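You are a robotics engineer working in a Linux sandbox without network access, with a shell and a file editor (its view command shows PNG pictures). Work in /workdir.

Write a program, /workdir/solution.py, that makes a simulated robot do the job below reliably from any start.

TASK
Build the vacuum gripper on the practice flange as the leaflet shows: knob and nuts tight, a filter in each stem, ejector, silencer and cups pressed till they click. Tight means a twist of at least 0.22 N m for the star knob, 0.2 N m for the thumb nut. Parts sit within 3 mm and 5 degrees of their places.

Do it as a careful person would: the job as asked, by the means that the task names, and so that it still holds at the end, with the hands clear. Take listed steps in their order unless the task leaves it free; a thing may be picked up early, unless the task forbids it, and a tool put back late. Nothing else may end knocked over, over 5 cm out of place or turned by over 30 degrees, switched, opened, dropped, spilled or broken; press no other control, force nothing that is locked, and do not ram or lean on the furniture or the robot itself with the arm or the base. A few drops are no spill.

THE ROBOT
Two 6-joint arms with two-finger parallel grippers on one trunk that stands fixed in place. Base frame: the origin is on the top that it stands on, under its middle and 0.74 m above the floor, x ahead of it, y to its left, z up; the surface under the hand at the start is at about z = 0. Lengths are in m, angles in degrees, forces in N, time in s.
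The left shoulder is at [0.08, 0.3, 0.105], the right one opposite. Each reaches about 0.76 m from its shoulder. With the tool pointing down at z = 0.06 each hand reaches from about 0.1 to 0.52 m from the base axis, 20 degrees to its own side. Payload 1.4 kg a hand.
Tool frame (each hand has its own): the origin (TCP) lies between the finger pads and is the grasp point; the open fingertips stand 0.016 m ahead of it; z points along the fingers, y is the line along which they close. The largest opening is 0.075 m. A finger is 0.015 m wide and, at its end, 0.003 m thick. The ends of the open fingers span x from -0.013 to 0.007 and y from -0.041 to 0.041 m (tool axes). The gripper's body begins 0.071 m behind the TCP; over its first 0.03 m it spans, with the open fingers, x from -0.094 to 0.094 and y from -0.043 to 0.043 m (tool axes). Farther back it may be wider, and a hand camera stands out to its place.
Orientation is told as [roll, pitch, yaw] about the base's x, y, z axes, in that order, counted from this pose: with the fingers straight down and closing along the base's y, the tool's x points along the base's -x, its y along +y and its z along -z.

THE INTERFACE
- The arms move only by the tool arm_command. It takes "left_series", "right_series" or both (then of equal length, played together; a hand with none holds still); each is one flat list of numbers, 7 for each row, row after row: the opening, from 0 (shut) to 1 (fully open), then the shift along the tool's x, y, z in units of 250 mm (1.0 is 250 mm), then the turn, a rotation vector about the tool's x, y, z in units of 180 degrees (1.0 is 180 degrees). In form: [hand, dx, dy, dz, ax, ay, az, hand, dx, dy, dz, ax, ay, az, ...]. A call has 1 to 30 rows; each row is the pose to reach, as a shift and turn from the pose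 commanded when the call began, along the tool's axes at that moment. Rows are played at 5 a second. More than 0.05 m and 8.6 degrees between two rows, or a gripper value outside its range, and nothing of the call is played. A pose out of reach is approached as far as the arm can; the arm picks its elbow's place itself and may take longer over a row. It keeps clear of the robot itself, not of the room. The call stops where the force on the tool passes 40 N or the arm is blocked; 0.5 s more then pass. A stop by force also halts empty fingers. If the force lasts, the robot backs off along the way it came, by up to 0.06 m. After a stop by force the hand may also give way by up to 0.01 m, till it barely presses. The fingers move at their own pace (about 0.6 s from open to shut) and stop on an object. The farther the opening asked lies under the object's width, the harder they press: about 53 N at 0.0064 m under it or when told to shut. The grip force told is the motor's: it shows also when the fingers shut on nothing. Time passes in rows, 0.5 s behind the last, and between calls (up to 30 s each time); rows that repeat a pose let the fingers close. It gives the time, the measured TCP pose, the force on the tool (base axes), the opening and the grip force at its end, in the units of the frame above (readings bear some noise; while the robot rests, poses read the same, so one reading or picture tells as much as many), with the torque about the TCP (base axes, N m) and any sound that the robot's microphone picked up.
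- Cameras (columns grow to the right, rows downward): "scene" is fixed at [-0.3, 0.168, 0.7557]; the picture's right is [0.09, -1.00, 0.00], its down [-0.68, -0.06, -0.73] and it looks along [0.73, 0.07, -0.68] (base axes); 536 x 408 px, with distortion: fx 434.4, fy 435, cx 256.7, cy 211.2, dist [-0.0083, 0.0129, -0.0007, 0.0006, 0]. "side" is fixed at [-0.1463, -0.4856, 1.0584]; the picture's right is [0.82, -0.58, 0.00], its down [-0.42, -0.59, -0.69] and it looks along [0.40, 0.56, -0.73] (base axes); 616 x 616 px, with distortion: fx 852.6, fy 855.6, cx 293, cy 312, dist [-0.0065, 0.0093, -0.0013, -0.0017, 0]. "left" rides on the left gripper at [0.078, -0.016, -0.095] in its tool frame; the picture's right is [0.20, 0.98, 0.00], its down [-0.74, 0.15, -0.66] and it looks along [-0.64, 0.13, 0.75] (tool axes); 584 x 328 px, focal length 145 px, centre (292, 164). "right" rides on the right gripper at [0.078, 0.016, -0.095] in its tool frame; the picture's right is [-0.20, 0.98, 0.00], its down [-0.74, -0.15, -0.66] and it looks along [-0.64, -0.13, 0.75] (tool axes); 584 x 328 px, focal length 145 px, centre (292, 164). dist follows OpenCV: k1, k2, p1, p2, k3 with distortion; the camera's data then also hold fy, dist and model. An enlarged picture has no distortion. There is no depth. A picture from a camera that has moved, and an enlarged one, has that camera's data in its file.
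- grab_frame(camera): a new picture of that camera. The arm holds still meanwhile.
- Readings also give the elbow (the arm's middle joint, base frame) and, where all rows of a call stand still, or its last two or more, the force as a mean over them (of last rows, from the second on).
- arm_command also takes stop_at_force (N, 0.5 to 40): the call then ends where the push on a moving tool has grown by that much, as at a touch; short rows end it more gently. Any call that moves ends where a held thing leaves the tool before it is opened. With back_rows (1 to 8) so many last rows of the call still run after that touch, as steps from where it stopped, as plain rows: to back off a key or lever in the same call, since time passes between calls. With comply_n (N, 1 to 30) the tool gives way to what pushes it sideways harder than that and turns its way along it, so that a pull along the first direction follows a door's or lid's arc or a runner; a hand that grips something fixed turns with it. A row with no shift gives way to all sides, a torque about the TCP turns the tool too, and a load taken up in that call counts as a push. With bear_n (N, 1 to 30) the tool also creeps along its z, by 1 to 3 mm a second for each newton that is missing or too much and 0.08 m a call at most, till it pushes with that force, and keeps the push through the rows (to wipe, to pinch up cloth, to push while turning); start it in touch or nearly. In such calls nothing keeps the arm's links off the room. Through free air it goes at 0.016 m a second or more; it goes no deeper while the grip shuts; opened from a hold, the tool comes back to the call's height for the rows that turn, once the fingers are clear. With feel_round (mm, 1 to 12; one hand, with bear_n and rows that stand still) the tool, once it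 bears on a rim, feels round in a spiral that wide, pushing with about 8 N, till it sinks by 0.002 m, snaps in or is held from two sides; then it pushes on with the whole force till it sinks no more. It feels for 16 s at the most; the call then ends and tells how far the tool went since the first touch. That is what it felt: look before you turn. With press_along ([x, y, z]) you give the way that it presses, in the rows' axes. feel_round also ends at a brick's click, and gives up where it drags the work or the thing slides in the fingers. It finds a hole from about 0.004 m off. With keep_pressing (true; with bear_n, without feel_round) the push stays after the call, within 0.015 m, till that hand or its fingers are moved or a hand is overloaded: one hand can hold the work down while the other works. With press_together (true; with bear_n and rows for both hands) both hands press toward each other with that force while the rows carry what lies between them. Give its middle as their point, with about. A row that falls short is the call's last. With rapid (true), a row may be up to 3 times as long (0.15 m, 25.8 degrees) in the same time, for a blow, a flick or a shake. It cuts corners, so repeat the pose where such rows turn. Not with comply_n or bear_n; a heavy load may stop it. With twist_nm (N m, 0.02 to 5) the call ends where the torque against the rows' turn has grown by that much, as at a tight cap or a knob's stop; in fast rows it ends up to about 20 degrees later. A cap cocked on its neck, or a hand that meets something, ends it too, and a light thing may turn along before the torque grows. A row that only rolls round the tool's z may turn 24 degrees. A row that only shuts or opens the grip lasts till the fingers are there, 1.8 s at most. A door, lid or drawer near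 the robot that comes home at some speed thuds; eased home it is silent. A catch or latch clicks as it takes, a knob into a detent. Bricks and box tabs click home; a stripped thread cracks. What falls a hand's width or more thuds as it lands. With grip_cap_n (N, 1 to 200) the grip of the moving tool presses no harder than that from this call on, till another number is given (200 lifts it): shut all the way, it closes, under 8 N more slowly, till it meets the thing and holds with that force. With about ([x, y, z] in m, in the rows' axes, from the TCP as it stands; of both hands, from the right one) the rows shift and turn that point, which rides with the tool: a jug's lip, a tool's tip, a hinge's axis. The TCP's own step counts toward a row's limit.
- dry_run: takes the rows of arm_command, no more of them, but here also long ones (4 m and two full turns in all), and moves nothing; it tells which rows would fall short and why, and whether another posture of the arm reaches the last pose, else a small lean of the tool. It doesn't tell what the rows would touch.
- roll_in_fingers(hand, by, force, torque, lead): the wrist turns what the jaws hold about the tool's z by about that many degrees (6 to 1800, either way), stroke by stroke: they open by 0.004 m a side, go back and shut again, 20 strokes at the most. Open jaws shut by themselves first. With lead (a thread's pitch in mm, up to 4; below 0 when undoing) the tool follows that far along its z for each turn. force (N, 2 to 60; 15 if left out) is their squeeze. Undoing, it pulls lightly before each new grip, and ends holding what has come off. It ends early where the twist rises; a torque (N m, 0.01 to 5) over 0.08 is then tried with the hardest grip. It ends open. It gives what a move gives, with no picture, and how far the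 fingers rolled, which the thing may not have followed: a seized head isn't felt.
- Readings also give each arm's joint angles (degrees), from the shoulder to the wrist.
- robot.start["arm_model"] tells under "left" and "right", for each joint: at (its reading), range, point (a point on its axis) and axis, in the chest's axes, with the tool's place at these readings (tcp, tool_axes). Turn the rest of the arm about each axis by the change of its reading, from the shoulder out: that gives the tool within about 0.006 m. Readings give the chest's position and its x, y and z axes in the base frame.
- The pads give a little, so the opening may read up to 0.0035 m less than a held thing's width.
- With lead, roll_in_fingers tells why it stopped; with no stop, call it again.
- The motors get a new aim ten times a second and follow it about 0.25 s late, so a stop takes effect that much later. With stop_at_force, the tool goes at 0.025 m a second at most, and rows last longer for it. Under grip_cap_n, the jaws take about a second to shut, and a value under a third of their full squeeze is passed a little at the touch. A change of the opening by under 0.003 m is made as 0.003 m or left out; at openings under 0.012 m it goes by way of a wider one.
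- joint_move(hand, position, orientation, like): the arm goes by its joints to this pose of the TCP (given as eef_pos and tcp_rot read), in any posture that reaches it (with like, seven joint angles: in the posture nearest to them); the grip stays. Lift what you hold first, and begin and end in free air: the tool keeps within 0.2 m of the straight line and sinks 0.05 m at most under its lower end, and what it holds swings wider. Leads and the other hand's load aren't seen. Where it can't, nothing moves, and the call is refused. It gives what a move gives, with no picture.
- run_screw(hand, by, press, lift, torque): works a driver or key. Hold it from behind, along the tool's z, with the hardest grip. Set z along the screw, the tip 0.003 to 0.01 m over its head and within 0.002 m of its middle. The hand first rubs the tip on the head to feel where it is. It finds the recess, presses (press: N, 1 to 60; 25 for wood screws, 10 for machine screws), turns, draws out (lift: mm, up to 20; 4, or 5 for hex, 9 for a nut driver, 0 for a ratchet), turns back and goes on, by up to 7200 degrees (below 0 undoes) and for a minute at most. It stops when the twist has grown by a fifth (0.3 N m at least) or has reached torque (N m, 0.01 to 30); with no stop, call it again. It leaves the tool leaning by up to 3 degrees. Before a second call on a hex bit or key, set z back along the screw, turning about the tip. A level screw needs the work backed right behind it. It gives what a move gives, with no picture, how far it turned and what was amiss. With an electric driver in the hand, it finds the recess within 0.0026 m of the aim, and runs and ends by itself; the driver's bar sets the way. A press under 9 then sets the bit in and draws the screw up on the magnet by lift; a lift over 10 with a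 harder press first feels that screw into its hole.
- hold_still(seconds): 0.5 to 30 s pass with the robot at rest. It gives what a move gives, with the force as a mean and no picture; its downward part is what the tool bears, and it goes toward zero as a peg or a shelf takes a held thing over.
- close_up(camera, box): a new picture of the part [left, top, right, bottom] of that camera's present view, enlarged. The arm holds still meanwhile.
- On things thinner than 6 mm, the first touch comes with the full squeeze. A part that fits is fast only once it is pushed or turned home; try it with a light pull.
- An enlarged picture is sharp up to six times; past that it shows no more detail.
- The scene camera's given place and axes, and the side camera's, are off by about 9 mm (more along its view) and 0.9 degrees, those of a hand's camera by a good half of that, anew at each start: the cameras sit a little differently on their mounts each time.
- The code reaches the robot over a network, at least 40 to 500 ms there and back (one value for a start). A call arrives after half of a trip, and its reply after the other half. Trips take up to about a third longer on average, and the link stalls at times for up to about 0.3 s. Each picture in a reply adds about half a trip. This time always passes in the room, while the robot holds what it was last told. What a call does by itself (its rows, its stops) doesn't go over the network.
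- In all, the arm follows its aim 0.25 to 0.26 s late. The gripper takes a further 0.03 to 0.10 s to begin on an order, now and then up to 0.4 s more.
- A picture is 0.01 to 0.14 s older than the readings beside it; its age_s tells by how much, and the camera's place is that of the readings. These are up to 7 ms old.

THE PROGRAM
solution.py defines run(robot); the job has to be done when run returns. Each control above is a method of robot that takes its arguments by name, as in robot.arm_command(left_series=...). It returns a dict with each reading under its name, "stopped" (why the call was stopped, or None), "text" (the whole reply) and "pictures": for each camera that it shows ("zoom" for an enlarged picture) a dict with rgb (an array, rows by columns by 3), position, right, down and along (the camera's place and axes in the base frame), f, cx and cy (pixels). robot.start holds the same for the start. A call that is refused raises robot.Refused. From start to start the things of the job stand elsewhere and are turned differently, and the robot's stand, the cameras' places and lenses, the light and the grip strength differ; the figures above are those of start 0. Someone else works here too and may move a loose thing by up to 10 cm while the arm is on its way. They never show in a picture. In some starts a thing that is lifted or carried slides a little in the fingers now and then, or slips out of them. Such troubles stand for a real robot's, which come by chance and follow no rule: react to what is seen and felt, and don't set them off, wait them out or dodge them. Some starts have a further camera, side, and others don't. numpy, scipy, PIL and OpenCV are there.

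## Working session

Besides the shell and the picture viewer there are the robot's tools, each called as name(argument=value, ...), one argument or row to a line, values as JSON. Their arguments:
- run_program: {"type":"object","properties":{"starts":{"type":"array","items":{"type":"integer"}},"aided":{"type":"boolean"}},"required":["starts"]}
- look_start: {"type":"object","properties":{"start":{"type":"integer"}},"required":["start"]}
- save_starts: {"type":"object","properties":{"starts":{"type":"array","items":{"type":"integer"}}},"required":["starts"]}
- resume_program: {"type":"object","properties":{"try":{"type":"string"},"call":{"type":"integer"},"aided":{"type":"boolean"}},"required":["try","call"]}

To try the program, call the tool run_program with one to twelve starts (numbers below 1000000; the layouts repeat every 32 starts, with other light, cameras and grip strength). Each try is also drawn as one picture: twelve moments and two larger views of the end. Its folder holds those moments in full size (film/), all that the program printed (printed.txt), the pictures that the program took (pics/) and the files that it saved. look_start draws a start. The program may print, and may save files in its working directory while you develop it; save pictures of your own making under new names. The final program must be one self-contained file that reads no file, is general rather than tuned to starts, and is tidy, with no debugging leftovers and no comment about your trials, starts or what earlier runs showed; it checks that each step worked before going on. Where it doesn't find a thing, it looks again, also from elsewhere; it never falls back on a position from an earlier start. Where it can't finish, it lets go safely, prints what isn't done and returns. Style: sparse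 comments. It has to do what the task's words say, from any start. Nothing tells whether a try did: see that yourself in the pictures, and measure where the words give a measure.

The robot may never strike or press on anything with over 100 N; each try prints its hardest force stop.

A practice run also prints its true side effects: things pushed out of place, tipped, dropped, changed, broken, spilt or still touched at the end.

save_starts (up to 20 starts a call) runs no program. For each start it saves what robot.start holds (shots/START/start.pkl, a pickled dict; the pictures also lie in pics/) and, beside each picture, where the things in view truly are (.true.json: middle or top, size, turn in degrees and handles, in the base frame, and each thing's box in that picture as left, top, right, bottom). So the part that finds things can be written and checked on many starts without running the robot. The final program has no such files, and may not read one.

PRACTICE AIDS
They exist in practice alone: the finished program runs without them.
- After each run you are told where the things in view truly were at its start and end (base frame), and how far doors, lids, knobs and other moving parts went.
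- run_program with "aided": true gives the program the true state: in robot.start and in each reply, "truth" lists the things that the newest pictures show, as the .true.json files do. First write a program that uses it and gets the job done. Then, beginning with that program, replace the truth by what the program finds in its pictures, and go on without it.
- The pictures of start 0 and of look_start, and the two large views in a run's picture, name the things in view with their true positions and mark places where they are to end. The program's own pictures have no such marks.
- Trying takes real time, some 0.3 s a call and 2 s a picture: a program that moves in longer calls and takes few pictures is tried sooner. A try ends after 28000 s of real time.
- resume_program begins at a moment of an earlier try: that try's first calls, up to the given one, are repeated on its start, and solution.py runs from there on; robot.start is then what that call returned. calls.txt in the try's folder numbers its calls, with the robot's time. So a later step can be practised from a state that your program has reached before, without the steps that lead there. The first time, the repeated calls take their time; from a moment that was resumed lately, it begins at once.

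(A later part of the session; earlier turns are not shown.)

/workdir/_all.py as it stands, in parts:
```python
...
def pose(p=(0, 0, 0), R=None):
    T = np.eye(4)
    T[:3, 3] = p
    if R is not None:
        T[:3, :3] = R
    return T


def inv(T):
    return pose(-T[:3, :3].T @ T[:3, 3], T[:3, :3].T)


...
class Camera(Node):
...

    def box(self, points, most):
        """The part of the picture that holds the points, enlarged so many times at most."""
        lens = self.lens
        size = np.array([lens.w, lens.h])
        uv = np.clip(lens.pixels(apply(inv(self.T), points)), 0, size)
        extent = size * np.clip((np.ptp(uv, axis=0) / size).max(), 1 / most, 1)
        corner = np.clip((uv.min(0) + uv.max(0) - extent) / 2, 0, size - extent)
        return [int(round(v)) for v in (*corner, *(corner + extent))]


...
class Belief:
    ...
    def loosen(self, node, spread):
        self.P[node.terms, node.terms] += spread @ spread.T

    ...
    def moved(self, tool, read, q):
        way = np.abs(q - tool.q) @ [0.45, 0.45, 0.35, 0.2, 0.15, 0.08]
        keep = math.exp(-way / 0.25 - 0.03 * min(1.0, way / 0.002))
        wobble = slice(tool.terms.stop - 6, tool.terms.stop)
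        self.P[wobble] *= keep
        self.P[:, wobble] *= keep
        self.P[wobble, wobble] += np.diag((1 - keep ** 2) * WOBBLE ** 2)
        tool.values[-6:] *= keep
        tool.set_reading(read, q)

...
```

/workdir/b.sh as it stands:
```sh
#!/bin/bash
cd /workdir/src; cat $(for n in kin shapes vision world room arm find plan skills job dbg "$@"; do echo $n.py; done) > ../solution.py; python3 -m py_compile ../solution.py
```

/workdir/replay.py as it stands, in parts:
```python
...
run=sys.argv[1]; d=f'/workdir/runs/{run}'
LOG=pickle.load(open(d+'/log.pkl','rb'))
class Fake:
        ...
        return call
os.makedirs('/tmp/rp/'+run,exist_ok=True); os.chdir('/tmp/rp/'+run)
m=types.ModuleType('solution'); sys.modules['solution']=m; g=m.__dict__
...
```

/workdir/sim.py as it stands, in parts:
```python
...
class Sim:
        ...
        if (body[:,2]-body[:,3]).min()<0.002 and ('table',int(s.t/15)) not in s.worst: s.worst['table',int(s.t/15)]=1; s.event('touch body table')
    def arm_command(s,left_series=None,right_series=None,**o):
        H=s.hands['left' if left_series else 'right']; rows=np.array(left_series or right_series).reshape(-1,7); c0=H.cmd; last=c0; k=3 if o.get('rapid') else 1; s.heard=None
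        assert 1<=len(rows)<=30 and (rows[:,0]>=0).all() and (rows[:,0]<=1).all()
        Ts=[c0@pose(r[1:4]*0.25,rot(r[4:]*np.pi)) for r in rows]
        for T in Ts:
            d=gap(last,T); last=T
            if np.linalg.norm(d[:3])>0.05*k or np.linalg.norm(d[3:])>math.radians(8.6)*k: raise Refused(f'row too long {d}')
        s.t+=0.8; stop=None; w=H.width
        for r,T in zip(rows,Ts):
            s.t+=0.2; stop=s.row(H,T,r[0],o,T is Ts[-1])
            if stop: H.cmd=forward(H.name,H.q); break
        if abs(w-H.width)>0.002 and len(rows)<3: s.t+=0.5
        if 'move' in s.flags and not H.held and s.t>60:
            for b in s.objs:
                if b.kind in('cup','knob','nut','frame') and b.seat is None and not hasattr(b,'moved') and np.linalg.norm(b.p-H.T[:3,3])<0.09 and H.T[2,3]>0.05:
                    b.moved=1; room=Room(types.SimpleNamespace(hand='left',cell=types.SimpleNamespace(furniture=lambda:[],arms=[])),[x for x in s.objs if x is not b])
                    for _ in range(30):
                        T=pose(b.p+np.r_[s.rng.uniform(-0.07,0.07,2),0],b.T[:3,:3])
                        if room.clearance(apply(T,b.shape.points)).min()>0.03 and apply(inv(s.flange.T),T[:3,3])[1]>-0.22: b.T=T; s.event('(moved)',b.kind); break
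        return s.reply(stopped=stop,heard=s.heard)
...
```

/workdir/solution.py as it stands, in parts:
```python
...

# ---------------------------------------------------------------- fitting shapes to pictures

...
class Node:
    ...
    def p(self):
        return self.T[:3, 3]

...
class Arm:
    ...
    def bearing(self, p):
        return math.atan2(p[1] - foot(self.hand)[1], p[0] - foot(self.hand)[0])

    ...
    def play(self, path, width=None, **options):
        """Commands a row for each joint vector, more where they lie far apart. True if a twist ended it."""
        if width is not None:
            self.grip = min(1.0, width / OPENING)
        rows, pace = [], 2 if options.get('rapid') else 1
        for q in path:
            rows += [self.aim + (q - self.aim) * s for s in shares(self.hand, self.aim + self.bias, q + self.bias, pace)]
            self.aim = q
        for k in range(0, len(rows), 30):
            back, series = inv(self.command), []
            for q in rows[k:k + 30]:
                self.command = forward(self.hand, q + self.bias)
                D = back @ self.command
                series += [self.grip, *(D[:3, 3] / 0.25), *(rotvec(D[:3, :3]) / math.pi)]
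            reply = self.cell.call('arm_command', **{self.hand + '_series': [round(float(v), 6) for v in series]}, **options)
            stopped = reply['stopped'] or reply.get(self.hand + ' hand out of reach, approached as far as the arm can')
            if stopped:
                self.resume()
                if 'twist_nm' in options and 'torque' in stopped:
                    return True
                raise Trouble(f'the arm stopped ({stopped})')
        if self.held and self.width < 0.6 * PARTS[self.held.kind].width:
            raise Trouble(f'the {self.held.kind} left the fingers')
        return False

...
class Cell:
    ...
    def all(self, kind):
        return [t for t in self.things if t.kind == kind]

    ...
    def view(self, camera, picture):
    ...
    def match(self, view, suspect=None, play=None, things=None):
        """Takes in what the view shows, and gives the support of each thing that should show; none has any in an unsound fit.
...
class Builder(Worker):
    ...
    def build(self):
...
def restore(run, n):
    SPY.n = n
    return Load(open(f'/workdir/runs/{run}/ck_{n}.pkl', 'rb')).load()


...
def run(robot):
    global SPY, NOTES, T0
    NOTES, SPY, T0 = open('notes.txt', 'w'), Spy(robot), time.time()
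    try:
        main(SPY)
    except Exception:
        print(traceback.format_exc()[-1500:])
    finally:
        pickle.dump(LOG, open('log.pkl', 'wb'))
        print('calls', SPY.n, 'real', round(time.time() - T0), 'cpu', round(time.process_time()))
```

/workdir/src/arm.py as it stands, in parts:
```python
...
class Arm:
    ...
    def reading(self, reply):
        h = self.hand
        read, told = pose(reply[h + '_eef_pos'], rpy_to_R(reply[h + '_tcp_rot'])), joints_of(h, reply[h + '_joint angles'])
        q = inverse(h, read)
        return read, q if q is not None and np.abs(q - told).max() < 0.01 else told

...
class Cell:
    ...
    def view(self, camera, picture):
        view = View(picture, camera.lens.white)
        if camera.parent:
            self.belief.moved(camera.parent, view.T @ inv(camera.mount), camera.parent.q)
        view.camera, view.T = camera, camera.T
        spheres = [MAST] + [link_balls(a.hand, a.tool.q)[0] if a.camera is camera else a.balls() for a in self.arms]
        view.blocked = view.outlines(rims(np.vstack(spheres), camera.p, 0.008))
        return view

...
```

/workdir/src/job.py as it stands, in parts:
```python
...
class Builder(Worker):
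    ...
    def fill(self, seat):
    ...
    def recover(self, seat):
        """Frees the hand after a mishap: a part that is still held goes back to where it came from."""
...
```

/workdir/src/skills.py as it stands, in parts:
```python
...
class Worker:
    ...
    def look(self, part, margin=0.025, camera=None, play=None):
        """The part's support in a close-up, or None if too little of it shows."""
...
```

```bash
cd /workdir; cat > rp.py <<'E'
"""Replays a run from a checkpoint with its own solution.py; returns the module's globals for hooks."""
import sys, os, pickle, cv2, numpy as np, types, io
class End(BaseException): pass
def load(run, patch=lambda s:s):
    d=f'/workdir/runs/{run}'
    LOG={n:(nm,a,r) for n,nm,a,r in pickle.load(open(d+'/log.pkl','rb'))}
    os.makedirs('/tmp/rp/'+run,exist_ok=True); os.chdir('/tmp/rp/'+run)
    m=types.ModuleType('solution'); sys.modules['solution']=m; g=m.__dict__
    exec(compile(patch(open(d+'/solution.py').read()),'s','exec'),g)
    def rows(a): return len(a.get('left_series',a.get('right_series',[])))//7
    class Fake:
        Refused=RuntimeError; start={}
        def __getattr__(s,name):
            def call(**a):
                if g['SPY'].n+1 not in LOG: raise End
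                nm,aa,r=LOG[g['SPY'].n+1]
                if nm!=name: print('diverged',g['SPY'].n+1,nm,name); raise End
                return dict(r,pictures={c:dict(p,rgb=cv2.imdecode(p['rgb'],1)) for c,p in r['pictures'].items()})
            return call
    def shake(n):
        if n not in LOG or LOG[n][0]!='arm_command': return False
        a=LOG[n][1]; s=np.array(a.get('left_series',a.get('right_series'))).reshape(-1,7)
        if len(s)<11: return False
        d=np.diff(s[-11:,4:],axis=0); return ((d[:7]*d[1:8]).sum(1)<0).all()
    g['Arm'].off=lambda self,T: 1.0 if shake(g['SPY'].n+1) else 0.0
    g['SPY']=g['Spy'](Fake()); g['NOTES']=open('notes.txt','w'); g['KEEP']=False; g['T0']=0
    cks=sorted(int(f[3:-4]) for f in os.listdir(d) if f.startswith('ck_'))
    return g,LOG,cks
E
cat > t.py <<'E'
from rp import *
run=sys.argv[1]
g,LOG,cks=load(run)
B=g['restore'](run,cks[0]); cur={}
C=g['Cell']; match=C.match
def mt(self,view,*a,**k):
    t=B.arm.tool; p0=t.p.copy()
    r=match(self,view,*a,**k)
    R=g['rz'](B.arm.bearing(t.p))
    print(g['SPY'].n,view.camera.name,'q',np.degrees(t.q).round(0),'change',((t.p-p0)@R*1e3).round(1),'wobble',(t.values[24:27]@R*1e3).round(1),np.degrees(t.values[27:]@R).round(2),'off',np.degrees(t.values[6:12]).round(1), 'held' if B.arm.held else '')
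    return r
C.match=mt
try: B.build()
except (End,Exception) as e: print('end',repr(e))
E
(python3 t.py 039_start35 > /tmp/a35.txt &  python3 t.py 039_start42 > /tmp/a42.txt; wait); wc -l /tmp/a35.txt /tmp/a42.txt; tail -n2 /tmp/a35.txt /tmp/a42.txt; grep left /tmp/a42.txt | awk 'NR%2==0' | head -90
```

```text
   81 /tmp/a35.txt
   74 /tmp/a42.txt
  155 total
==> /tmp/a35.txt <==
diverged 363 close_up arm_command
end End()

==> /tmp/a42.txt <==
diverged 334 close_up arm_command
end End()
27 left q [ -4.  56.  45.  53.   2. -56.] change [ 1.1 -0.6 -0.4] wobble [ 0.4 -0.1 -0.4] [-0.14 -0.01 -0.09] off [-0.4 -0.9 -0.8 -2.5  0.3  0.3] 
43 left q [ 6. 47. 53. 58.  9. 20.] change [-2.  -1.  -0.9] wobble [-0.9 -1.1 -0.4] [ 0.07 -0.05 -0.16] off [-0.3 -0.9 -0.6 -2.9  0.8 -0. ] 
50 left q [ 6. 49. 53. 58. 10. 20.] change [-0.9  0.1 -0. ] wobble [-1.1 -0.4 -0.2] [ 0.09 -0.08  0.02] off [-0.2 -0.9 -0.4 -3.3  0.8 -0.2] held
57 left q [39. 22. 96. 37.  1.  2.] change [-0.6 -0.4 -1.2] wobble [-0.3  0.3 -0.5] [-0.09 -0.15 -0.05] off [-0.2 -0.5 -0.3 -3.4  0.7 -0.2] 
62 left q [ -8.  60.  43.  40.   2. -57.] change [ 2.9  2.2 -0. ] wobble [ 1.2  1.3 -0.1] [-0.12  0.01 -0.02] off [-0.2 -0.7 -0.3 -3.5  0.6 -0.2] 
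77 left q [-8. 51. 48. 51. 18. 24.] change [-1.2  1.  -0.4] wobble [-0.7  0.5 -0.5] [ 0.03 -0.04  0.  ] off [-0.2 -0.4 -0.4 -3.5  0.6 -0.2] 
84 left q [-8. 53. 47. 51. 19. 24.] change [-0.  -0.4 -0.3] wobble [-0.4 -0.1 -0.5] [ 0.   -0.05  0.02] off [-0.2 -0.4 -0.4 -3.5  0.6 -0.2] held
91 left q [ 20. -24. 145.  28.   1.   1.] change [-0.2 -0.1 -0.3] wobble [-0.2  0.2 -0.2] [ 0.02 -0.08 -0.07] off [-0.2 -0.4 -0.3 -3.7  0.5 -0.2] 
95 left q [19. 48. 54. 65.  2.  9.] change [-0.3  0.3 -0.1] wobble [-0.4  1.2 -0.1] [ 0.05 -0.12  0.13] off [-0.2 -0.4 -0.4 -3.6  0.5 -0.2] 
102 left q [-6. 29. 71. 75. 12. 50.] change [-0.6 -1.2  0.4] wobble [-0.5 -1.   0.4] [0.02 0.15 0.11] off [-0.2 -0.3 -0.5 -3.4  0.5 -0.2] held
113 left q [-6. 27. 77. 70. 12. 50.] change [-0.5 -0.2  0. ] wobble [-0.9 -1.1  0.1] [0.17 0.09 0.06] off [-0.1 -0.2 -0.5 -3.4  0.5 -0.2] held
126 left q [-6. 28. 77. 70. 11. 50.] change [-0.  -0.8 -0.1] wobble [-0.6 -1.4  0. ] [0.14 0.09 0.05] off [-0.1 -0.2 -0.5 -3.3  0.5 -0.2] held
137 left q [ -7.  -2. 118.  53.  -9. -30.] change [1.7 1.4 0.2] wobble [1.2 1.1 0.2] [-0.02  0.03  0.1 ] off [-0.1 -0.1 -0.7 -3.2  0.5 -0.2] 
147 left q [ -7.  -1. 119.  53.  -9. -30.] change [ 0.7  0.3 -0. ] wobble [ 1.   0.7 -0. ] [-0.04 -0.07  0.03] off [-0.1 -0.2 -0.7 -3.1  0.5 -0.2] held
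152 left q [-6. 31. 70. 80. 16. 81.] change [ 0.1 -0.5  0.1] wobble [-0.2 -2.2 -0.1] [0.14 0.16 0.  ] off [-0.  -0.  -0.7 -3.   0.4 -0.3] held
165 left q [-6. 31. 70. 81. 16. 81.] change [-0.  -1.4 -0.2] wobble [-0.3 -2.4 -0.2] [ 0.17  0.09 -0.01] off [-0.   0.  -0.7 -3.   0.4 -0.3] held
174 left q [-6. 31. 69. 81. 16. 80.] change [ 0.1 -1.1 -0.1] wobble [-0.2 -2.2 -0.2] [ 0.17  0.07 -0.01] off [-0.   0.1 -0.7 -2.9  0.4 -0.3] held
183 left q [-6. 31. 69. 81. 16. 81.] change [-0.2  0.1  0.1] wobble [-0.3 -1.2 -0. ] [0.14 0.03 0.13] off [-0.   0.1 -0.7 -2.9  0.4 -0.3] held
194 left q [ -7.  -2. 123.  48.  -8. -30.] change [0.8 1.4 0.2] wobble [0.6 1.2 0.2] [-0.08 -0.09  0.01] off [-0.   0.1 -0.8 -2.9  0.5 -0.3] held
202 left q [ -7.  -1. 123.  48.  -9. -30.] change [ 0.   0.2 -0.1] wobble [0.5 0.7 0.1] [-0.13  0.02  0.01] off [ 0.   0.1 -0.8 -2.9  0.5 -0.3] 
209 left q [-7. 30. 66. 84. 16. 81.] change [-0.2 -2.2 -0.2] wobble [-0.2 -2.  -0.1] [ 0.03  0.08 -0.08] off [ 0.   0.1 -0.8 -2.8  0.4 -0.3] held
217 left q [-6. 30. 71. 80. 16. 81.] change [-0.3 -0.  -0.1] wobble [-0.4 -1.5 -0.1] [0.11 0.03 0.03] off [ 0.   0.1 -0.8 -2.8  0.4 -0.3] held
228 left q [-6. 30. 71. 80. 16. 81.] change [-0.3  0.1  0. ] wobble [-0.4 -1.  -0. ] [0.14 0.06 0.09] off [ 0.   0.1 -0.8 -2.8  0.4 -0.3] held
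238 left q [-6. 31. 70. 81. 16. 81.] change [0.1 0.4 0.3] wobble [-0.1 -0.7  0.1] [0.11 0.02 0.16] off [ 0.   0.1 -0.8 -2.8  0.4 -0.3] held
248 left q [-6. 31. 71. 79. 16. 81.] change [-0.1 -0.8 -0.1] wobble [-0.2 -1.1 -0. ] [0.13 0.03 0.06] off [ 0.   0.1 -0.8 -2.8  0.4 -0.3] held
262 left q [-6. 30. 75. 76. 15. 80.] change [-0.4 -0.8 -0.1] wobble [-0.4 -0.7 -0.1] [0.05 0.02 0.12] off [ 0.   0.1 -0.8 -2.8  0.4 -0.3] 
286 left q [-6. 30. 75. 75. 15. 80.] change [-0.6 -0.7 -0. ] wobble [-0.6 -0.7  0. ] [0.07 0.05 0.05] off [ 0.   0.2 -0.8 -2.7  0.4 -0.3] 
310 left q [-6. 30. 76. 75. 15. 80.] change [-0.3 -0.1  0.3] wobble [-0.3 -0.1  0.3] [0.02 0.   0.12] off [ 0.   0.2 -0.8 -2.7  0.4 -0.3] 
326 left q [-46.  21.  88.  46.  -1.   0.] change [ 0.1  1.4 -0. ] wobble [-0.   0.8 -0.1] [-0.17  0.09  0.07] off [ 0.   0.  -0.9 -2.7  0.4 -0.3] 
```

```bash
cd /workdir; cat > t.py <<'E'
from rp import *
np.set_printoptions(precision=2, suppress=True, linewidth=220)
for run in ['039_start35','039_start42','039_start32','039_start36']:
    g,LOG,cks=load(run)
    B=g['restore'](run,cks[0]); inv,pose=g['inv'],g['pose']
    print(run,'mount',g['show'](B.arm.camera.mount))
    read=None; out=[]
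    for n in sorted(LOG):
        nm,a,r=LOG[n]
        if 'left_eef_pos' in r: read=pose(r['left_eef_pos'],g['rpy_to_R'](r['left_tcp_rot'])); 
        if a.get('camera')=='left' and read is not None:
            p=list(r['pictures'].values())[0]
            T=pose(p['position'],np.array([p['right'],p['down'],p['along']]).T)
            D=inv(read)@T@inv(B.arm.camera.mount)
            out.append(np.r_[D[:3,3]*1e3,np.degrees(g['rotvec'](D[:3,:3]))])
    out=np.array(out); print('mean',out.mean(0),'sd',out.std(0)); print(out[::25])
E
python3 t.py
```

```text
039_start35 mount [ 76.5 -16.2 -95.4] [-41.2  -0.   78.3]
mean [ 0.68 -0.04  0.3   0.02  0.08  0.03] sd [0.62 1.26 0.34 0.06 0.04 0.04]
[[ 0.1   1.1   0.07 -0.05  0.09  0.07]
 [ 1.43  1.46  0.11 -0.13  0.16  0.03]
 [ 0.29  0.8   0.78  0.03  0.07  0.08]
 [-0.12 -0.02  0.56 -0.    0.07  0.01]
 [ 1.44 -1.78 -0.01  0.13  0.12  0.04]
 [ 1.11 -1.69  0.14  0.08  0.09  0.02]
 [-0.03 -0.01  0.9  -0.04  0.08 -0.02]]
039_start42 mount [ 78.5 -14.6 -95.5] [-41.   -0.   78.3]
mean [-0.52 -0.51  0.   -0.02 -0.01  0.01] sd [0.89 0.39 0.36 0.04 0.03 0.04]
[[-0.3  -0.    0.12 -0.06  0.01  0.05]
 [-1.24 -0.11 -0.09 -0.01  0.01  0.05]
 [-1.88 -0.54  0.27 -0.06 -0.03  0.  ]
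 [-0.53  0.   -0.18  0.02  0.02  0.03]
 [ 0.71 -1.02 -0.28 -0.02  0.03  0.01]
 [-1.94 -0.56  0.4   0.    0.03  0.05]
 [-0.05 -0.75 -0.27 -0.02 -0.06  0.04]
 [ 0.31 -0.41 -0.11  0.01 -0.03  0.  ]
 [ 0.21 -0.04 -0.18 -0.01  0.06  0.06]]
039_start32 mount [ 77.3 -17.6 -95.3] [-40.9  -0.1  78.3]
mean [-0.02  0.68  0.03 -0.08 -0.03 -0.04] sd [1.08 0.52 0.47 0.09 0.09 0.05]
[[ 0.12  0.15 -0.26 -0.03 -0.03 -0.01]
 [-0.32  0.52  0.46  0.03  0.05 -0.05]
 [-0.06 -0.25  0.09 -0.04 -0.03  0.05]
 [-1.09  0.79  0.28  0.03 -0.12 -0.04]
 [ 0.01  0.4  -0.15 -0.08 -0.   -0.05]
 [-0.85  0.55  0.38 -0.06 -0.08 -0.01]
 [-0.82  0.69  0.38 -0.05 -0.03 -0.05]]
039_start36 mount [ 76.9 -16.4 -95. ] [-41.    0.1  78.3]
mean [ 0.2   0.23  0.01  0.05  0.02 -0.01] sd [0.23 0.55 0.27 0.05 0.05 0.04]
[[-0.13 -0.1  -0.31  0.04  0.05 -0.03]
 [ 0.07 -0.53 -0.05  0.    0.03 -0.02]
 [-0.    0.34  0.45  0.02 -0.03 -0.06]
 [ 0.4   1.05 -0.12  0.05  0.02 -0.1 ]
 [ 0.37 -0.7  -0.36  0.05 -0.05 -0.02]
 [ 0.14  1.11  0.19  0.07  0.05 -0.04]
 [-0.3   0.37  1.98  0.01  0.22 -0.02]
 [-0.19 -0.06  0.12 -0.    0.02  0.  ]]
```

```bash
cd /workdir; cat > t.py <<'E'
from rp import *
np.set_printoptions(precision=2, suppress=True, linewidth=220)
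for run in ['039_start35','039_start42','039_start32','039_start36']:
    g,LOG,cks=load(run)
    inv,pose=g['inv'],g['pose']
    read=None; A=[];y=[];ns=[];fk=[]; fk2=[]
    for n in sorted(LOG):
        nm,a,r=LOG[n]
        if 'left_eef_pos' in r:
            read=pose(r['left_eef_pos'],g['rpy_to_R'](r['left_tcp_rot'])); q=g['joints_of']('left',r['left_joint angles'])
            fk.append(read[:3,3]-g['forward']('left',q)[:3,3])
        if a.get('camera')=='left' and read is not None:
            p=list(r['pictures'].values())[0]
            A.append(np.hstack([read[:3,:3],np.eye(3)])); y.append(np.array(p['position'])-read[:3,3]); ns.append(n)
    A=np.array(A);y=np.array(y)
    x=np.linalg.lstsq(A.reshape(-1,6),y.ravel(),rcond=None)[0]; res=(y-A@x)*1e3
    print(run,x*1e3,'res sd',res.std(0),'max',np.abs(res).max(0),'| read-fk',np.mean(fk,0)*1e3,np.std(fk,0)*1e3)
    print([(n,r.round(1)) for n,r in zip(ns,res) if np.abs(r).max()>0.6])
print(p.keys(), r.keys())
E
python3 t.py
```

```text
039_start35 [ 77.79 -16.16 -95.08   1.47  -0.23   0.4 ] res sd [0.21 0.21 0.17] max [1.01 0.86 0.46] | read-fk [-0.01  0.    0.04] [0.22 0.2  0.22]
[(42, array([-0.2,  0.8,  0.1])), (77, array([ 0.1,  0.6, -0.2])), (169, array([-1. , -0.9, -0.2])), (295, array([-1. , -0.4, -0.2])), (773, array([-0.7,  0.5,  0.2]))]
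039_start42 [ 77.88 -16.17 -94.82  -0.54   1.34   0.64] res sd [0.18 0.21 0.18] max [0.59 0.82 0.93] | read-fk [-0.01 -0.    0.02] [0.22 0.24 0.25]
[(52, array([ 0.6, -0.7, -0.1])), (75, array([ 0.1, -0.8,  0.5])), (334, array([0.5, 0.1, 0.9])), (433, array([-0.2,  0.7,  0.3]))]
039_start32 [ 77.79 -16.14 -94.93   0.43  -1.36   0.54] res sd [0.3  0.28 0.46] max [2.73 0.98 5.12] | read-fk [ 0.01 -0.01  0.05] [0.21 0.25 0.27]
[(28, array([-0.3,  0.6,  0.1])), (46, array([ 0.1, -0.9,  0. ])), (82, array([-0.1,  0.8, -0.2])), (83, array([-0.1,  0.7, -0.2])), (118, array([ 2.7, -0.6,  5.1])), (142, array([0.4, 1. , 0.3])), (234, array([-0.7, -0.5, -1. ])), (241, array([0.3, 0.7, 0.5])), (369, array([-0.2, -1. , -0.2])), (640, array([ 0.8,  0.4, -0.1]))]
039_start36 [ 77.87 -16.13 -94.94   0.96  -0.1    0.34] res sd [0.19 0.17 0.2 ] max [1.11 0.68 1.35] | read-fk [-0.    0.    0.04] [0.22 0.24 0.26]
[(404, array([-0. , -0.7, -0.4])), (585, array([-0.4, -0.2,  0.6])), (781, array([ 1.1,  0.1, -1.3]))]
dict_keys(['position', 'right', 'down', 'along', 'f', 'cx', 'cy', 'age_s', 'rgb']) dict_keys(['stopped', 'text', 'clock', 'left_eef_pos', 'left_tcp_rot', 'left_wrist_force', 'left_wrist_torque', 'left_gripper_width', 'left_gripper_force', 'left_joint angles', 'left_elbow', 'right_eef_pos', 'right_tcp_rot', 'right_wrist_force', 'right_wrist_torque', 'right_gripper_width', 'right_gripper_force', 'right_joint angles', 'right_elbow', "left joints allow a turn about the tool's z of", 'chest position', 'chest axes', 'truth', 'pictures'])
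```

```bash
cd /workdir; cat > t.py <<'E'
from rp import *
run=sys.argv[1]
def patch(s):
    s=s.replace("self.belief.moved(camera.parent, view.T @ inv(camera.mount), camera.parent.q)","self.belief.moved(camera.parent, camera.reading(view), camera.parent.q)")
    s=s.replace("    def box(self, points, most):","""    def reading(self, view):
        T = view.T @ inv(self.mount)
        self.offset = self.offset + 0.3 * np.clip(T[:3, 3] - self.parent.read[:3, 3] - self.offset, -0.0005, 0.0005)
        return pose(T[:3, 3] - self.offset, T[:3, :3])

    def box(self, points, most):""")
    if len(sys.argv)>2: s=s.replace("keep = math.exp(-way / 0.25 - 0.03 * min(1.0, way / 0.002))",sys.argv[2])
    return s
g,LOG,cks=load(run,patch)
cur={}
W=g['Worker']; ins=W.insert; look=W.look
def insert(self,part,seat):
    cur['seat']=seat
    try: return ins(self,part,seat)
    finally: cur.clear()
def lk(self,part,margin=0.025,camera=None,play=None):
    seat=cur.get('seat')
    if seat is None or not seat.final: return look(self,part,margin,camera,play)
    R=g['rz'](self.arm.bearing(seat.p)); a=(part.p-seat.p)@R*1e3; l0=part.local[:3,3]*1e3
    r=look(self,part,margin,camera,play)
    b=(part.p-seat.p)@R*1e3
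    print(g['SPY'].n,part.kind,(camera or self.arm.camera).name,'now',b.round(1),'change',(b-a).round(1),'wob',(self.arm.tool.values[24:27]@R*1e3).round(1))
    return r
def note(*a):
    if a[0]=='  at': print('      ',*a)
W.insert=insert; W.look=lk; g['note']=note
for ck in {'039_start35':[62,428],'039_start42':[135]}[run]:
    B=g['restore'](run,ck)
    c=B.arm.camera; c.mount=g['pose']([0.07785,-0.01615,-0.09495],c.mount[:3,:3]); c.offset=np.array({'039_start35':[1.47,-.23,.4],'039_start42':[-.54,1.34,.64]}[run])*1e-3
    cb=B.cell.belief; cb.loosen(B.arm.tool,np.diag(B.arm.tool.prior)*0.1); cb.loosen(c,g['spread'](0.5,0.5,0.1,0.1))
    seat=next(s for s in B.seats if not s.done)
    for k in range(4):
        try: B.fill(seat); break
        except g['Trouble'] as e: print(e); B.recover(seat)
        except End: break
E
(python3 t.py 039_start35 > /tmp/a35.txt 2>&1 &  python3 t.py 039_start42 > /tmp/a42.txt 2>&1; wait); head -60 /tmp/a35.txt | cut -c1-110; tail -n 12 /tmp/a35.txt | cut -c1-110; cat /tmp/a42.txt | cut -c1-110
```

```text
75 knob left now [ 0.5 -2.  40.7] change [ 1.6 -1.2 -0.6] wob [ 0.7 -0.6 -0.2]
77 knob left now [ 1.1  0.  21. ] change [ 0.2  0.1 -0.2] wob [ 0.8 -0.6 -0.1]
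         at [-0.2  0.3 18.7] [  -0.    -0.1 -143.4] [-1.2 -0.1 -1.4]
         at [ 1.   1.2 13.3] [  -0.1    0.4 -143.4] [ 0.5 -0.4 10.6]
83 knob left now [ 1.4  1.1 19.4] change [ 0.7  0.8 -0. ] wob [ 0.9  0.4 -0.1]
84 knob side now [ 1.5  1.  19.5] change [ 0.1 -0.1  0.1] wob [ 1.   0.5 -0. ]
85 knob scene now [ 1.5  1.  19.5] change [-0.  0. -0.] wob [ 1.   0.4 -0. ]
         at [ 0.9  1.  18.1] [  -0.1   -0.  -143.5] [-0.8 -0.3 -0.6]
         at [ 1.8  1.9 13.4] [  -0.1    0.4 -143.7] [-0.3 -0.3  9.3]
90 knob left now [ 1.9 -0.3 19.5] change [ 0.4 -0.1 -0.1] wob [ 0.9  0.3 -0.1]
         at [-0.2  1.4 18.5] [  -0.    -0.3 -143.4] [ 0.1  0.1 -0.4]
         at [ 1.3  2.3 13.3] [  -0.2    0.5 -143.5] [ 0.1 -0.1  8. ]
95 knob left now [ 2.2 -0.3 20. ] change [0.6 0.1 0. ] wob [ 1.   0.4 -0.1]
         at [ 2.4  0.4 18.1] [   0.1   -0.1 -143.6] [0.2 0.4 0.9]
         at [ 3.5  0.9 13.4] [  -0.1    0.5 -143.6] [-0.3  0.1 10. ]
100 knob left now [ 1.5 -0.8 19.4] change [0.3 0.1 0.1] wob [ 0.8  0.1 -0. ]
         at [ 0.3 -0.4 18.7] [  -0.2   -0.1 -143.5] [ 0.3  0.1 -0.9]
         at [ 0.2 -0.1  7.1] [   0.     0.1 -143.6] [ 0.4 -0.4  4. ]
         at [ 0.5 -0.6  7.2] [  -0.1    0.1 -143.7] [ 2.  -1.   6.8]
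441 nut left now [-1.6 -4.1 38.8] change [ 1.9 -0.8  0.2] wob [ 0.7 -0.4  0.1]
444 nut left now [-3.5 -3.2 15.2] change [ 0.4 -0.5 -0. ] wob [ 0.6 -0.4  0.2]
         at [ 1.7  0.1 16.3] [   0.1   -0.1 -103.4] [-0.7  0.1 -1.1]
         at [ 1.6  2.1 11.2] [   0.1    0.7 -103.5] [-0.1 -0.3 10.3]
450 nut left now [ 2.4 -1.6 17.3] change [ 0.4 -0.5  0.1] wob [ 0.7 -0.5  0.1]
451 nut side now [ 2.5 -1.8 17.5] change [ 0.1 -0.2  0.2] wob [ 0.8 -0.6  0.1]
452 nut scene now [ 2.6 -2.  17.6] change [ 0.1 -0.2  0.1] wob [ 0.8 -0.7  0.2]
         at [ 1.2  1.7 16.3] [  -0.1   -0.1 -103.5] [ 0.4 -0.3 -0.2]
         at [ 1.1  2.1 11.8] [  -0.1    0.9 -103.6] [-0.5  0.6  8.6]
456 nut left now [ 1.1 -0.3 19.1] change [0.5 0.1 0.1] wob [ 0.7 -0.3  0.2]
         at [ 0.5  1.5 17.3] [   0.1    0.1 -103.6] [ 1.5 -0.9 -0.2]
         at [ 0.1  2.  11.5] [  -0.     1.1 -103.5] [-0.8  0.3  9.7]
460 nut left now [ 1.5 -0.6 18.8] change [ 0.3  0.1 -0.1] wob [ 0.6 -0.1  0.1]
         at [ 2.4  1.2 16.5] [   0.1   -0.3 -103.6] [-0.1 -0.3 -1.1]
         at [ 2.5  1.7 11.4] [   0.     1.1 -103.5] [-0.6  0.6  9.7]
464 nut left now [ 1.6 -1.8 19.5] change [ 0.5 -0.9  0.2] wob [ 0.7 -0.7  0.2]
         at [ 1.  -0.4 16.7] [  -0.    -0.  -103.1] [ 0.   1.  -0.6]
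         at [ 1.4  0.9 11.5] [  -0.     0.7 -103.7] [-0.1 -0.1  9.9]
468 nut left now [ 0.9 -0.6 18.3] change [ 0.2  0.2 -0.1] wob [ 0.6 -0.3  0.2]
         at [ 1.   2.8 16.2] [  -0.1   -0.1 -103.6] [ 0.   0.9 -0.5]
         at [ 1.6  3.6 11.5] [   0.     1.3 -103.6] [-0.2  0.2  9.6]
473 nut left now [ 2.9 -1.4 18.1] change [ 0.2 -0.5 -0. ] wob [ 0.6 -0.6  0.1]
         at [-1.4  1.1 16. ] [  -0.    -0.1 -103.5] [-0.4 -0.5  0. ]
         at [-0.6  2.7 11.6] [  -0.2    1.  -103.5] [-0.3  0.   8.4]
479 nut left now [ 2.6 -1.  18.4] change [ 0.2 -0.2 -0.1] wob [ 0.5 -0.6  0.1]
         at [ 3.4  1.8 16. ] [  -0.     0.  -103.4] [ 0.4  0.6 -0.1]
         at [ 4.7  2.  11.4] [  -0.1    1.1 -103.6] [-0.2  1.5  9. ]
the nut does not go in
         at [ 4.1 -3.4  0.3] [-0.3 -0.2  0.3] [-0.4 -0.6  5.7]
504 nut left now [-2.8 -5.6 39.7] change [ 0.9 -1.1 -0. ] wob [ 0.5 -0.8  0.1]
507 nut left now [-3.1 -2.9 16.3] change [0.2 0.1 0.2] wob [ 0.5 -0.4  0.1]
         at [ 1.2  1.  17.2] [   0.1    0.3 -104.1] [ 0.5  0.6 -0.9]
         at [ 1.7  1.2 11.3] [   0.1    0.7 -103.8] [-1.2 -0.2  8.9]
513 nut left now [ 1.1 -1.4 17.3] change [ 0.5  0.2 -0.3] wob [ 0.5 -0.   0. ]
514 nut side now [ 1.2 -1.6 17.5] change [ 0.1 -0.3  0.2] wob [ 0.5 -0.1  0.1]
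515 nut scene now [ 1.3 -1.8 17.6] change [ 0.1 -0.2  0.1] wob [ 0.6 -0.2  0.1]
         at [ 0.9  1.3 16.1] [  -0.1    0.1 -103.9] [ 0.   0.5 -0.3]
         at [ 1.5  1.9 11.6] [   0.     1.2 -103.9] [-0.4 -0.7  9.7]
520 nut left now [ 2.3 -0.4 17. ] change [ 0.6 -0.6 -0.1] wob [ 0.7 -0.4  0.1]
         at [ 0.6  1.3 16.6] [   0.1    0.  -103.8] [-0.2  0.5 -0.1]
         at [ 1.   2.5 11.6] [   0.1    0.6 -104. ] [ 0.3 -0.2 10.3]
the nut does not go in
         at [ 4.7 -3.8 -0.1] [-0.  -0.6 -0.3] [-0.6  0.9  6.5]
634 nut left now [-1.1 -6.  39.3] change [ 0.4 -0.9 -0. ] wob [ 0.2 -0.7 -0.1]
637 nut left now [-3.3 -2.7 16.3] change [0.1 0.3 0.2] wob [ 0.2 -0.1  0. ]
         at [ 2.   1.1 16.7] [   0.    -0.1 -105.9] [ 0.1 -0.1 -0.5]
         at [ 2.2  2.5 11.5] [   0.1    1.  -106.1] [-0.7  0.2  9.5]
642 nut left now [ 1.5 -1.8 19.7] change [ 0.5 -0.6  0.2] wob [ 0.3 -0.6  0.1]
643 nut side now [ 1.6 -2.1 19.9] change [ 0.1 -0.3  0.2] wob [ 0.4 -0.7  0.2]
644 nut scene now [ 1.7 -2.2 19.9] change [ 0.  -0.1  0.1] wob [ 0.4 -0.7  0.2]
         at [ 1.2  1.7 16.1] [   0.     0.  -105.8] [ 0.   0.5 -1. ]
         at [ 0.9 -0.1  5.9] [  -0.    -0.2 -105.9] [-0.2  0.5  5.1]
         at [0.4 0.1 5.7] [   0.     0.  -105.9] [ 1.8 -0.7  7.6]
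149 knob left now [-2.5 -2.9 42.7] change [-0.3 -1.5 -0.5] wob [ 0.1 -0.7 -0.1]
152 knob left now [ 1.4  1.9 21. ] change [ 0.1  0.1 -0.3] wob [ 0.3 -0.6  0. ]
         at [-2.  -0.3 18. ] [  -0.    -0.2 -112.1] [ 0.2 -0.7  0. ]
         at [-2.5 -0.9 13.4] [  -1.1    0.6 -112.1] [-0.7  0.3  3.3]
157 knob left now [-0.3  1.8 20.1] change [-0.   0.6  0.1] wob [ 0.1 -0.1 -0. ]
158 knob side now [-0.3  1.5 20.3] change [-0.  -0.3  0.2] wob [ 0.2 -0.2  0.1]
159 knob scene now [-0.3  1.4 20.4] change [-0.  -0.1  0.1] wob [ 0.2 -0.2  0.1]
         at [-1.6 -0.6 17.7] [  -0.1   -0.3 -112.1] [-1.2 -0.3  0.2]
         at [-1.9 -0.  13.7] [  -0.7    0.5 -112.2] [ 0.3 -0.1  3.7]
165 knob left now [ 0.8  0.6 20.5] change [ 0.1 -1.  -0. ] wob [ 0.2 -0.8  0. ]
         at [-3.2 -1.2 17.8] [   0.    -0.  -112.3] [1.4 0.5 0.1]
         at [-3.4 -0.5 13.3] [  -0.7    0.3 -112.3] [ 0.5 -1.3  4.4]
170 knob left now [ 0.5  1.7 21.6] change [0.2 0.5 0.2] wob [ 0.1 -0.2  0. ]
         at [-0.7  0.3 19.2] [  -0.1   -0.1 -112.1] [ 0.6 -0.8 -0.7]
         at [-1.7  0.6 13.5] [  -0.7    0.2 -112.1] [ 1.2 -0.6  5.3]
174 knob left now [ 0.7  1.3 20.3] change [ 0.3 -0.5 -0.2] wob [ 0.3 -0.6 -0. ]
         at [-1.2 -2.  19. ] [  -0.     0.  -112.3] [-0.5  0.4  0.2]
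         at [-2.  -1.2 13.2] [  -0.7    0.3 -112.3] [ 0.7 -0.3  5.8]
179 knob left now [ 1.7  1.2 20.6] change [ 0.3 -0.  -0.1] wob [ 0.3 -0.4 -0. ]
         at [-2.9  0.6 18.8] [   0.    -0.1 -112.2] [ 0.2 -0.1  0. ]
         at [-3.   0.5 13.5] [  -0.9    0.4 -112.3] [ 0.  -0.4  3.8]
183 knob left now [ 0.6  2.1 20.9] change [-0.   0.6  0.2] wob [0.2 0.2 0.1]
         at [-4.  -1.3 19.1] [  -0.     0.  -112.3] [-0.8 -0.7  0.5]
         at [-4.2 -0.9 13.6] [  -1.     0.6 -112.3] [0.2 0.8 3.8]
187 knob left now [ 0.1  1.4 20.4] change [-0.2  0.6 -0. ] wob [0.2 0.5 0.1]
         at [-0.4  0.1 18.9] [   0.1   -0.2 -112.1] [-0.6  0.  -0.7]
         at [-0.4  1.3 13.5] [  -1.     0.5 -112.3] [-0.4  1.3  3.9]
the knob does not go in
         at [-0.8 -0.1 -0.2] [ 0.1 -0.4 -0.2] [0.2 0.8 7. ]
209 knob left now [-0.9 -2.3 43.4] change [ 0.1 -0.9 -0.1] wob [ 0.1 -0.8 -0. ]
211 knob left now [ 0.8  1.2 21.1] change [ 0.  -0.5  0.1] wob [ 0.2 -1.1  0. ]
         at [-2.2 -0.2 18.8] [  -0.1    0.2 -112.3] [-0.1 -0.2 -0.4]
         at [-1.7 -0.3 13.3] [  -0.6    0.4 -112.5] [-0.3  0.   5.6]
217 knob left now [ 0.4  1.9 19.8] change [-0.   0.5  0. ] wob [ 0.1 -0.3  0. ]
218 knob side now [ 0.4  1.7 19.9] change [ 0.  -0.2  0.2] wob [ 0.1 -0.3  0.1]
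219 knob scene now [ 0.4  1.7 20. ] change [-0. -0.  0.] wob [ 0.1 -0.3  0.1]
         at [-2.2 -0.8 19.7] [   0.     0.1 -112.2] [-1.   0.1 -0.1]
         at [-1.9  0.2 13.7] [  -0.6    0.2 -112.5] [0.  0.  6.7]
224 knob left now [ 0.7  1.5 19.2] change [-0.2  0.1 -0.1] wob [ 0.2 -0.3  0.1]
         at [-1.6 -0.4 19.2] [  -0.1   -0.2 -112.4] [-0.1 -1.   0.8]
         at [-3.1 -0.3 13.6] [  -0.6    0.2 -112.4] [ 0.2 -1.2  6.6]
228 knob left now [ 0.5  2.1 20. ] change [-0.1  0.4  0. ] wob [-0.   0.2  0.1]
         at [-0.5  0.1 19.5] [  -0.1    0.1 -112.4] [ 0.1  0.5 -0.7]
         at [-0.8  1.4 13.6] [  -0.6    0.2 -112.4] [ 1.  -1.   7.8]
233 knob left now [ 0.8  0.5 21.5] change [ 0.2 -0.9 -0.3] wob [ 0.  -0.6 -0.2]
         at [-1.2 -1.7 17.7] [  -0.    -0.1 -112.4] [ 0.9 -0.2 -0.5]
         at [-1.4 -1.  13.1] [  -0.9    0.4 -112.5] [-0.5  0.1  3.4]
238 knob left now [ 0.3  2.5 22.6] change [0.1 1.2 0.2] wob [0.2 0.5 0.2]
         at [-2.2  0.8 20.2] [  -0.1   -0.1 -112.1] [0.7 0.1 0.4]
         at [-3.4  0.7 13.8] [  -1.     0.4 -112.4] [ 0.  -0.1  3.6]
242 knob left now [-0.1  1.1 20. ] change [ 0.1  0.  -0.3] wob [0.1 0.4 0.1]
         at [-3.1  0.1 19.8] [  -0.1    0.2 -112.9] [ 1.5 -0.7  0.2]
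         at [-4.3 -1.5 13.7] [  -1.     0.6 -112.3] [-0.3  0.6  6.2]
248 knob left now [ 0.6  2.  17.7] change [-0.  -0.3 -0. ] wob [ 0.1 -0.  -0. ]
         at [-0.1  0.2 19.6] [  -0.     0.1 -112.4] [ 0.   0.2 -0.4]
         at [ 0.2 -0.   7. ] [  -0.2   -0.  -112.4] [0. 0. 3.]
         at [0.4 0.2 6.9] [  -0.3    0.  -112.4] [1.2 0.2 5.5]
```

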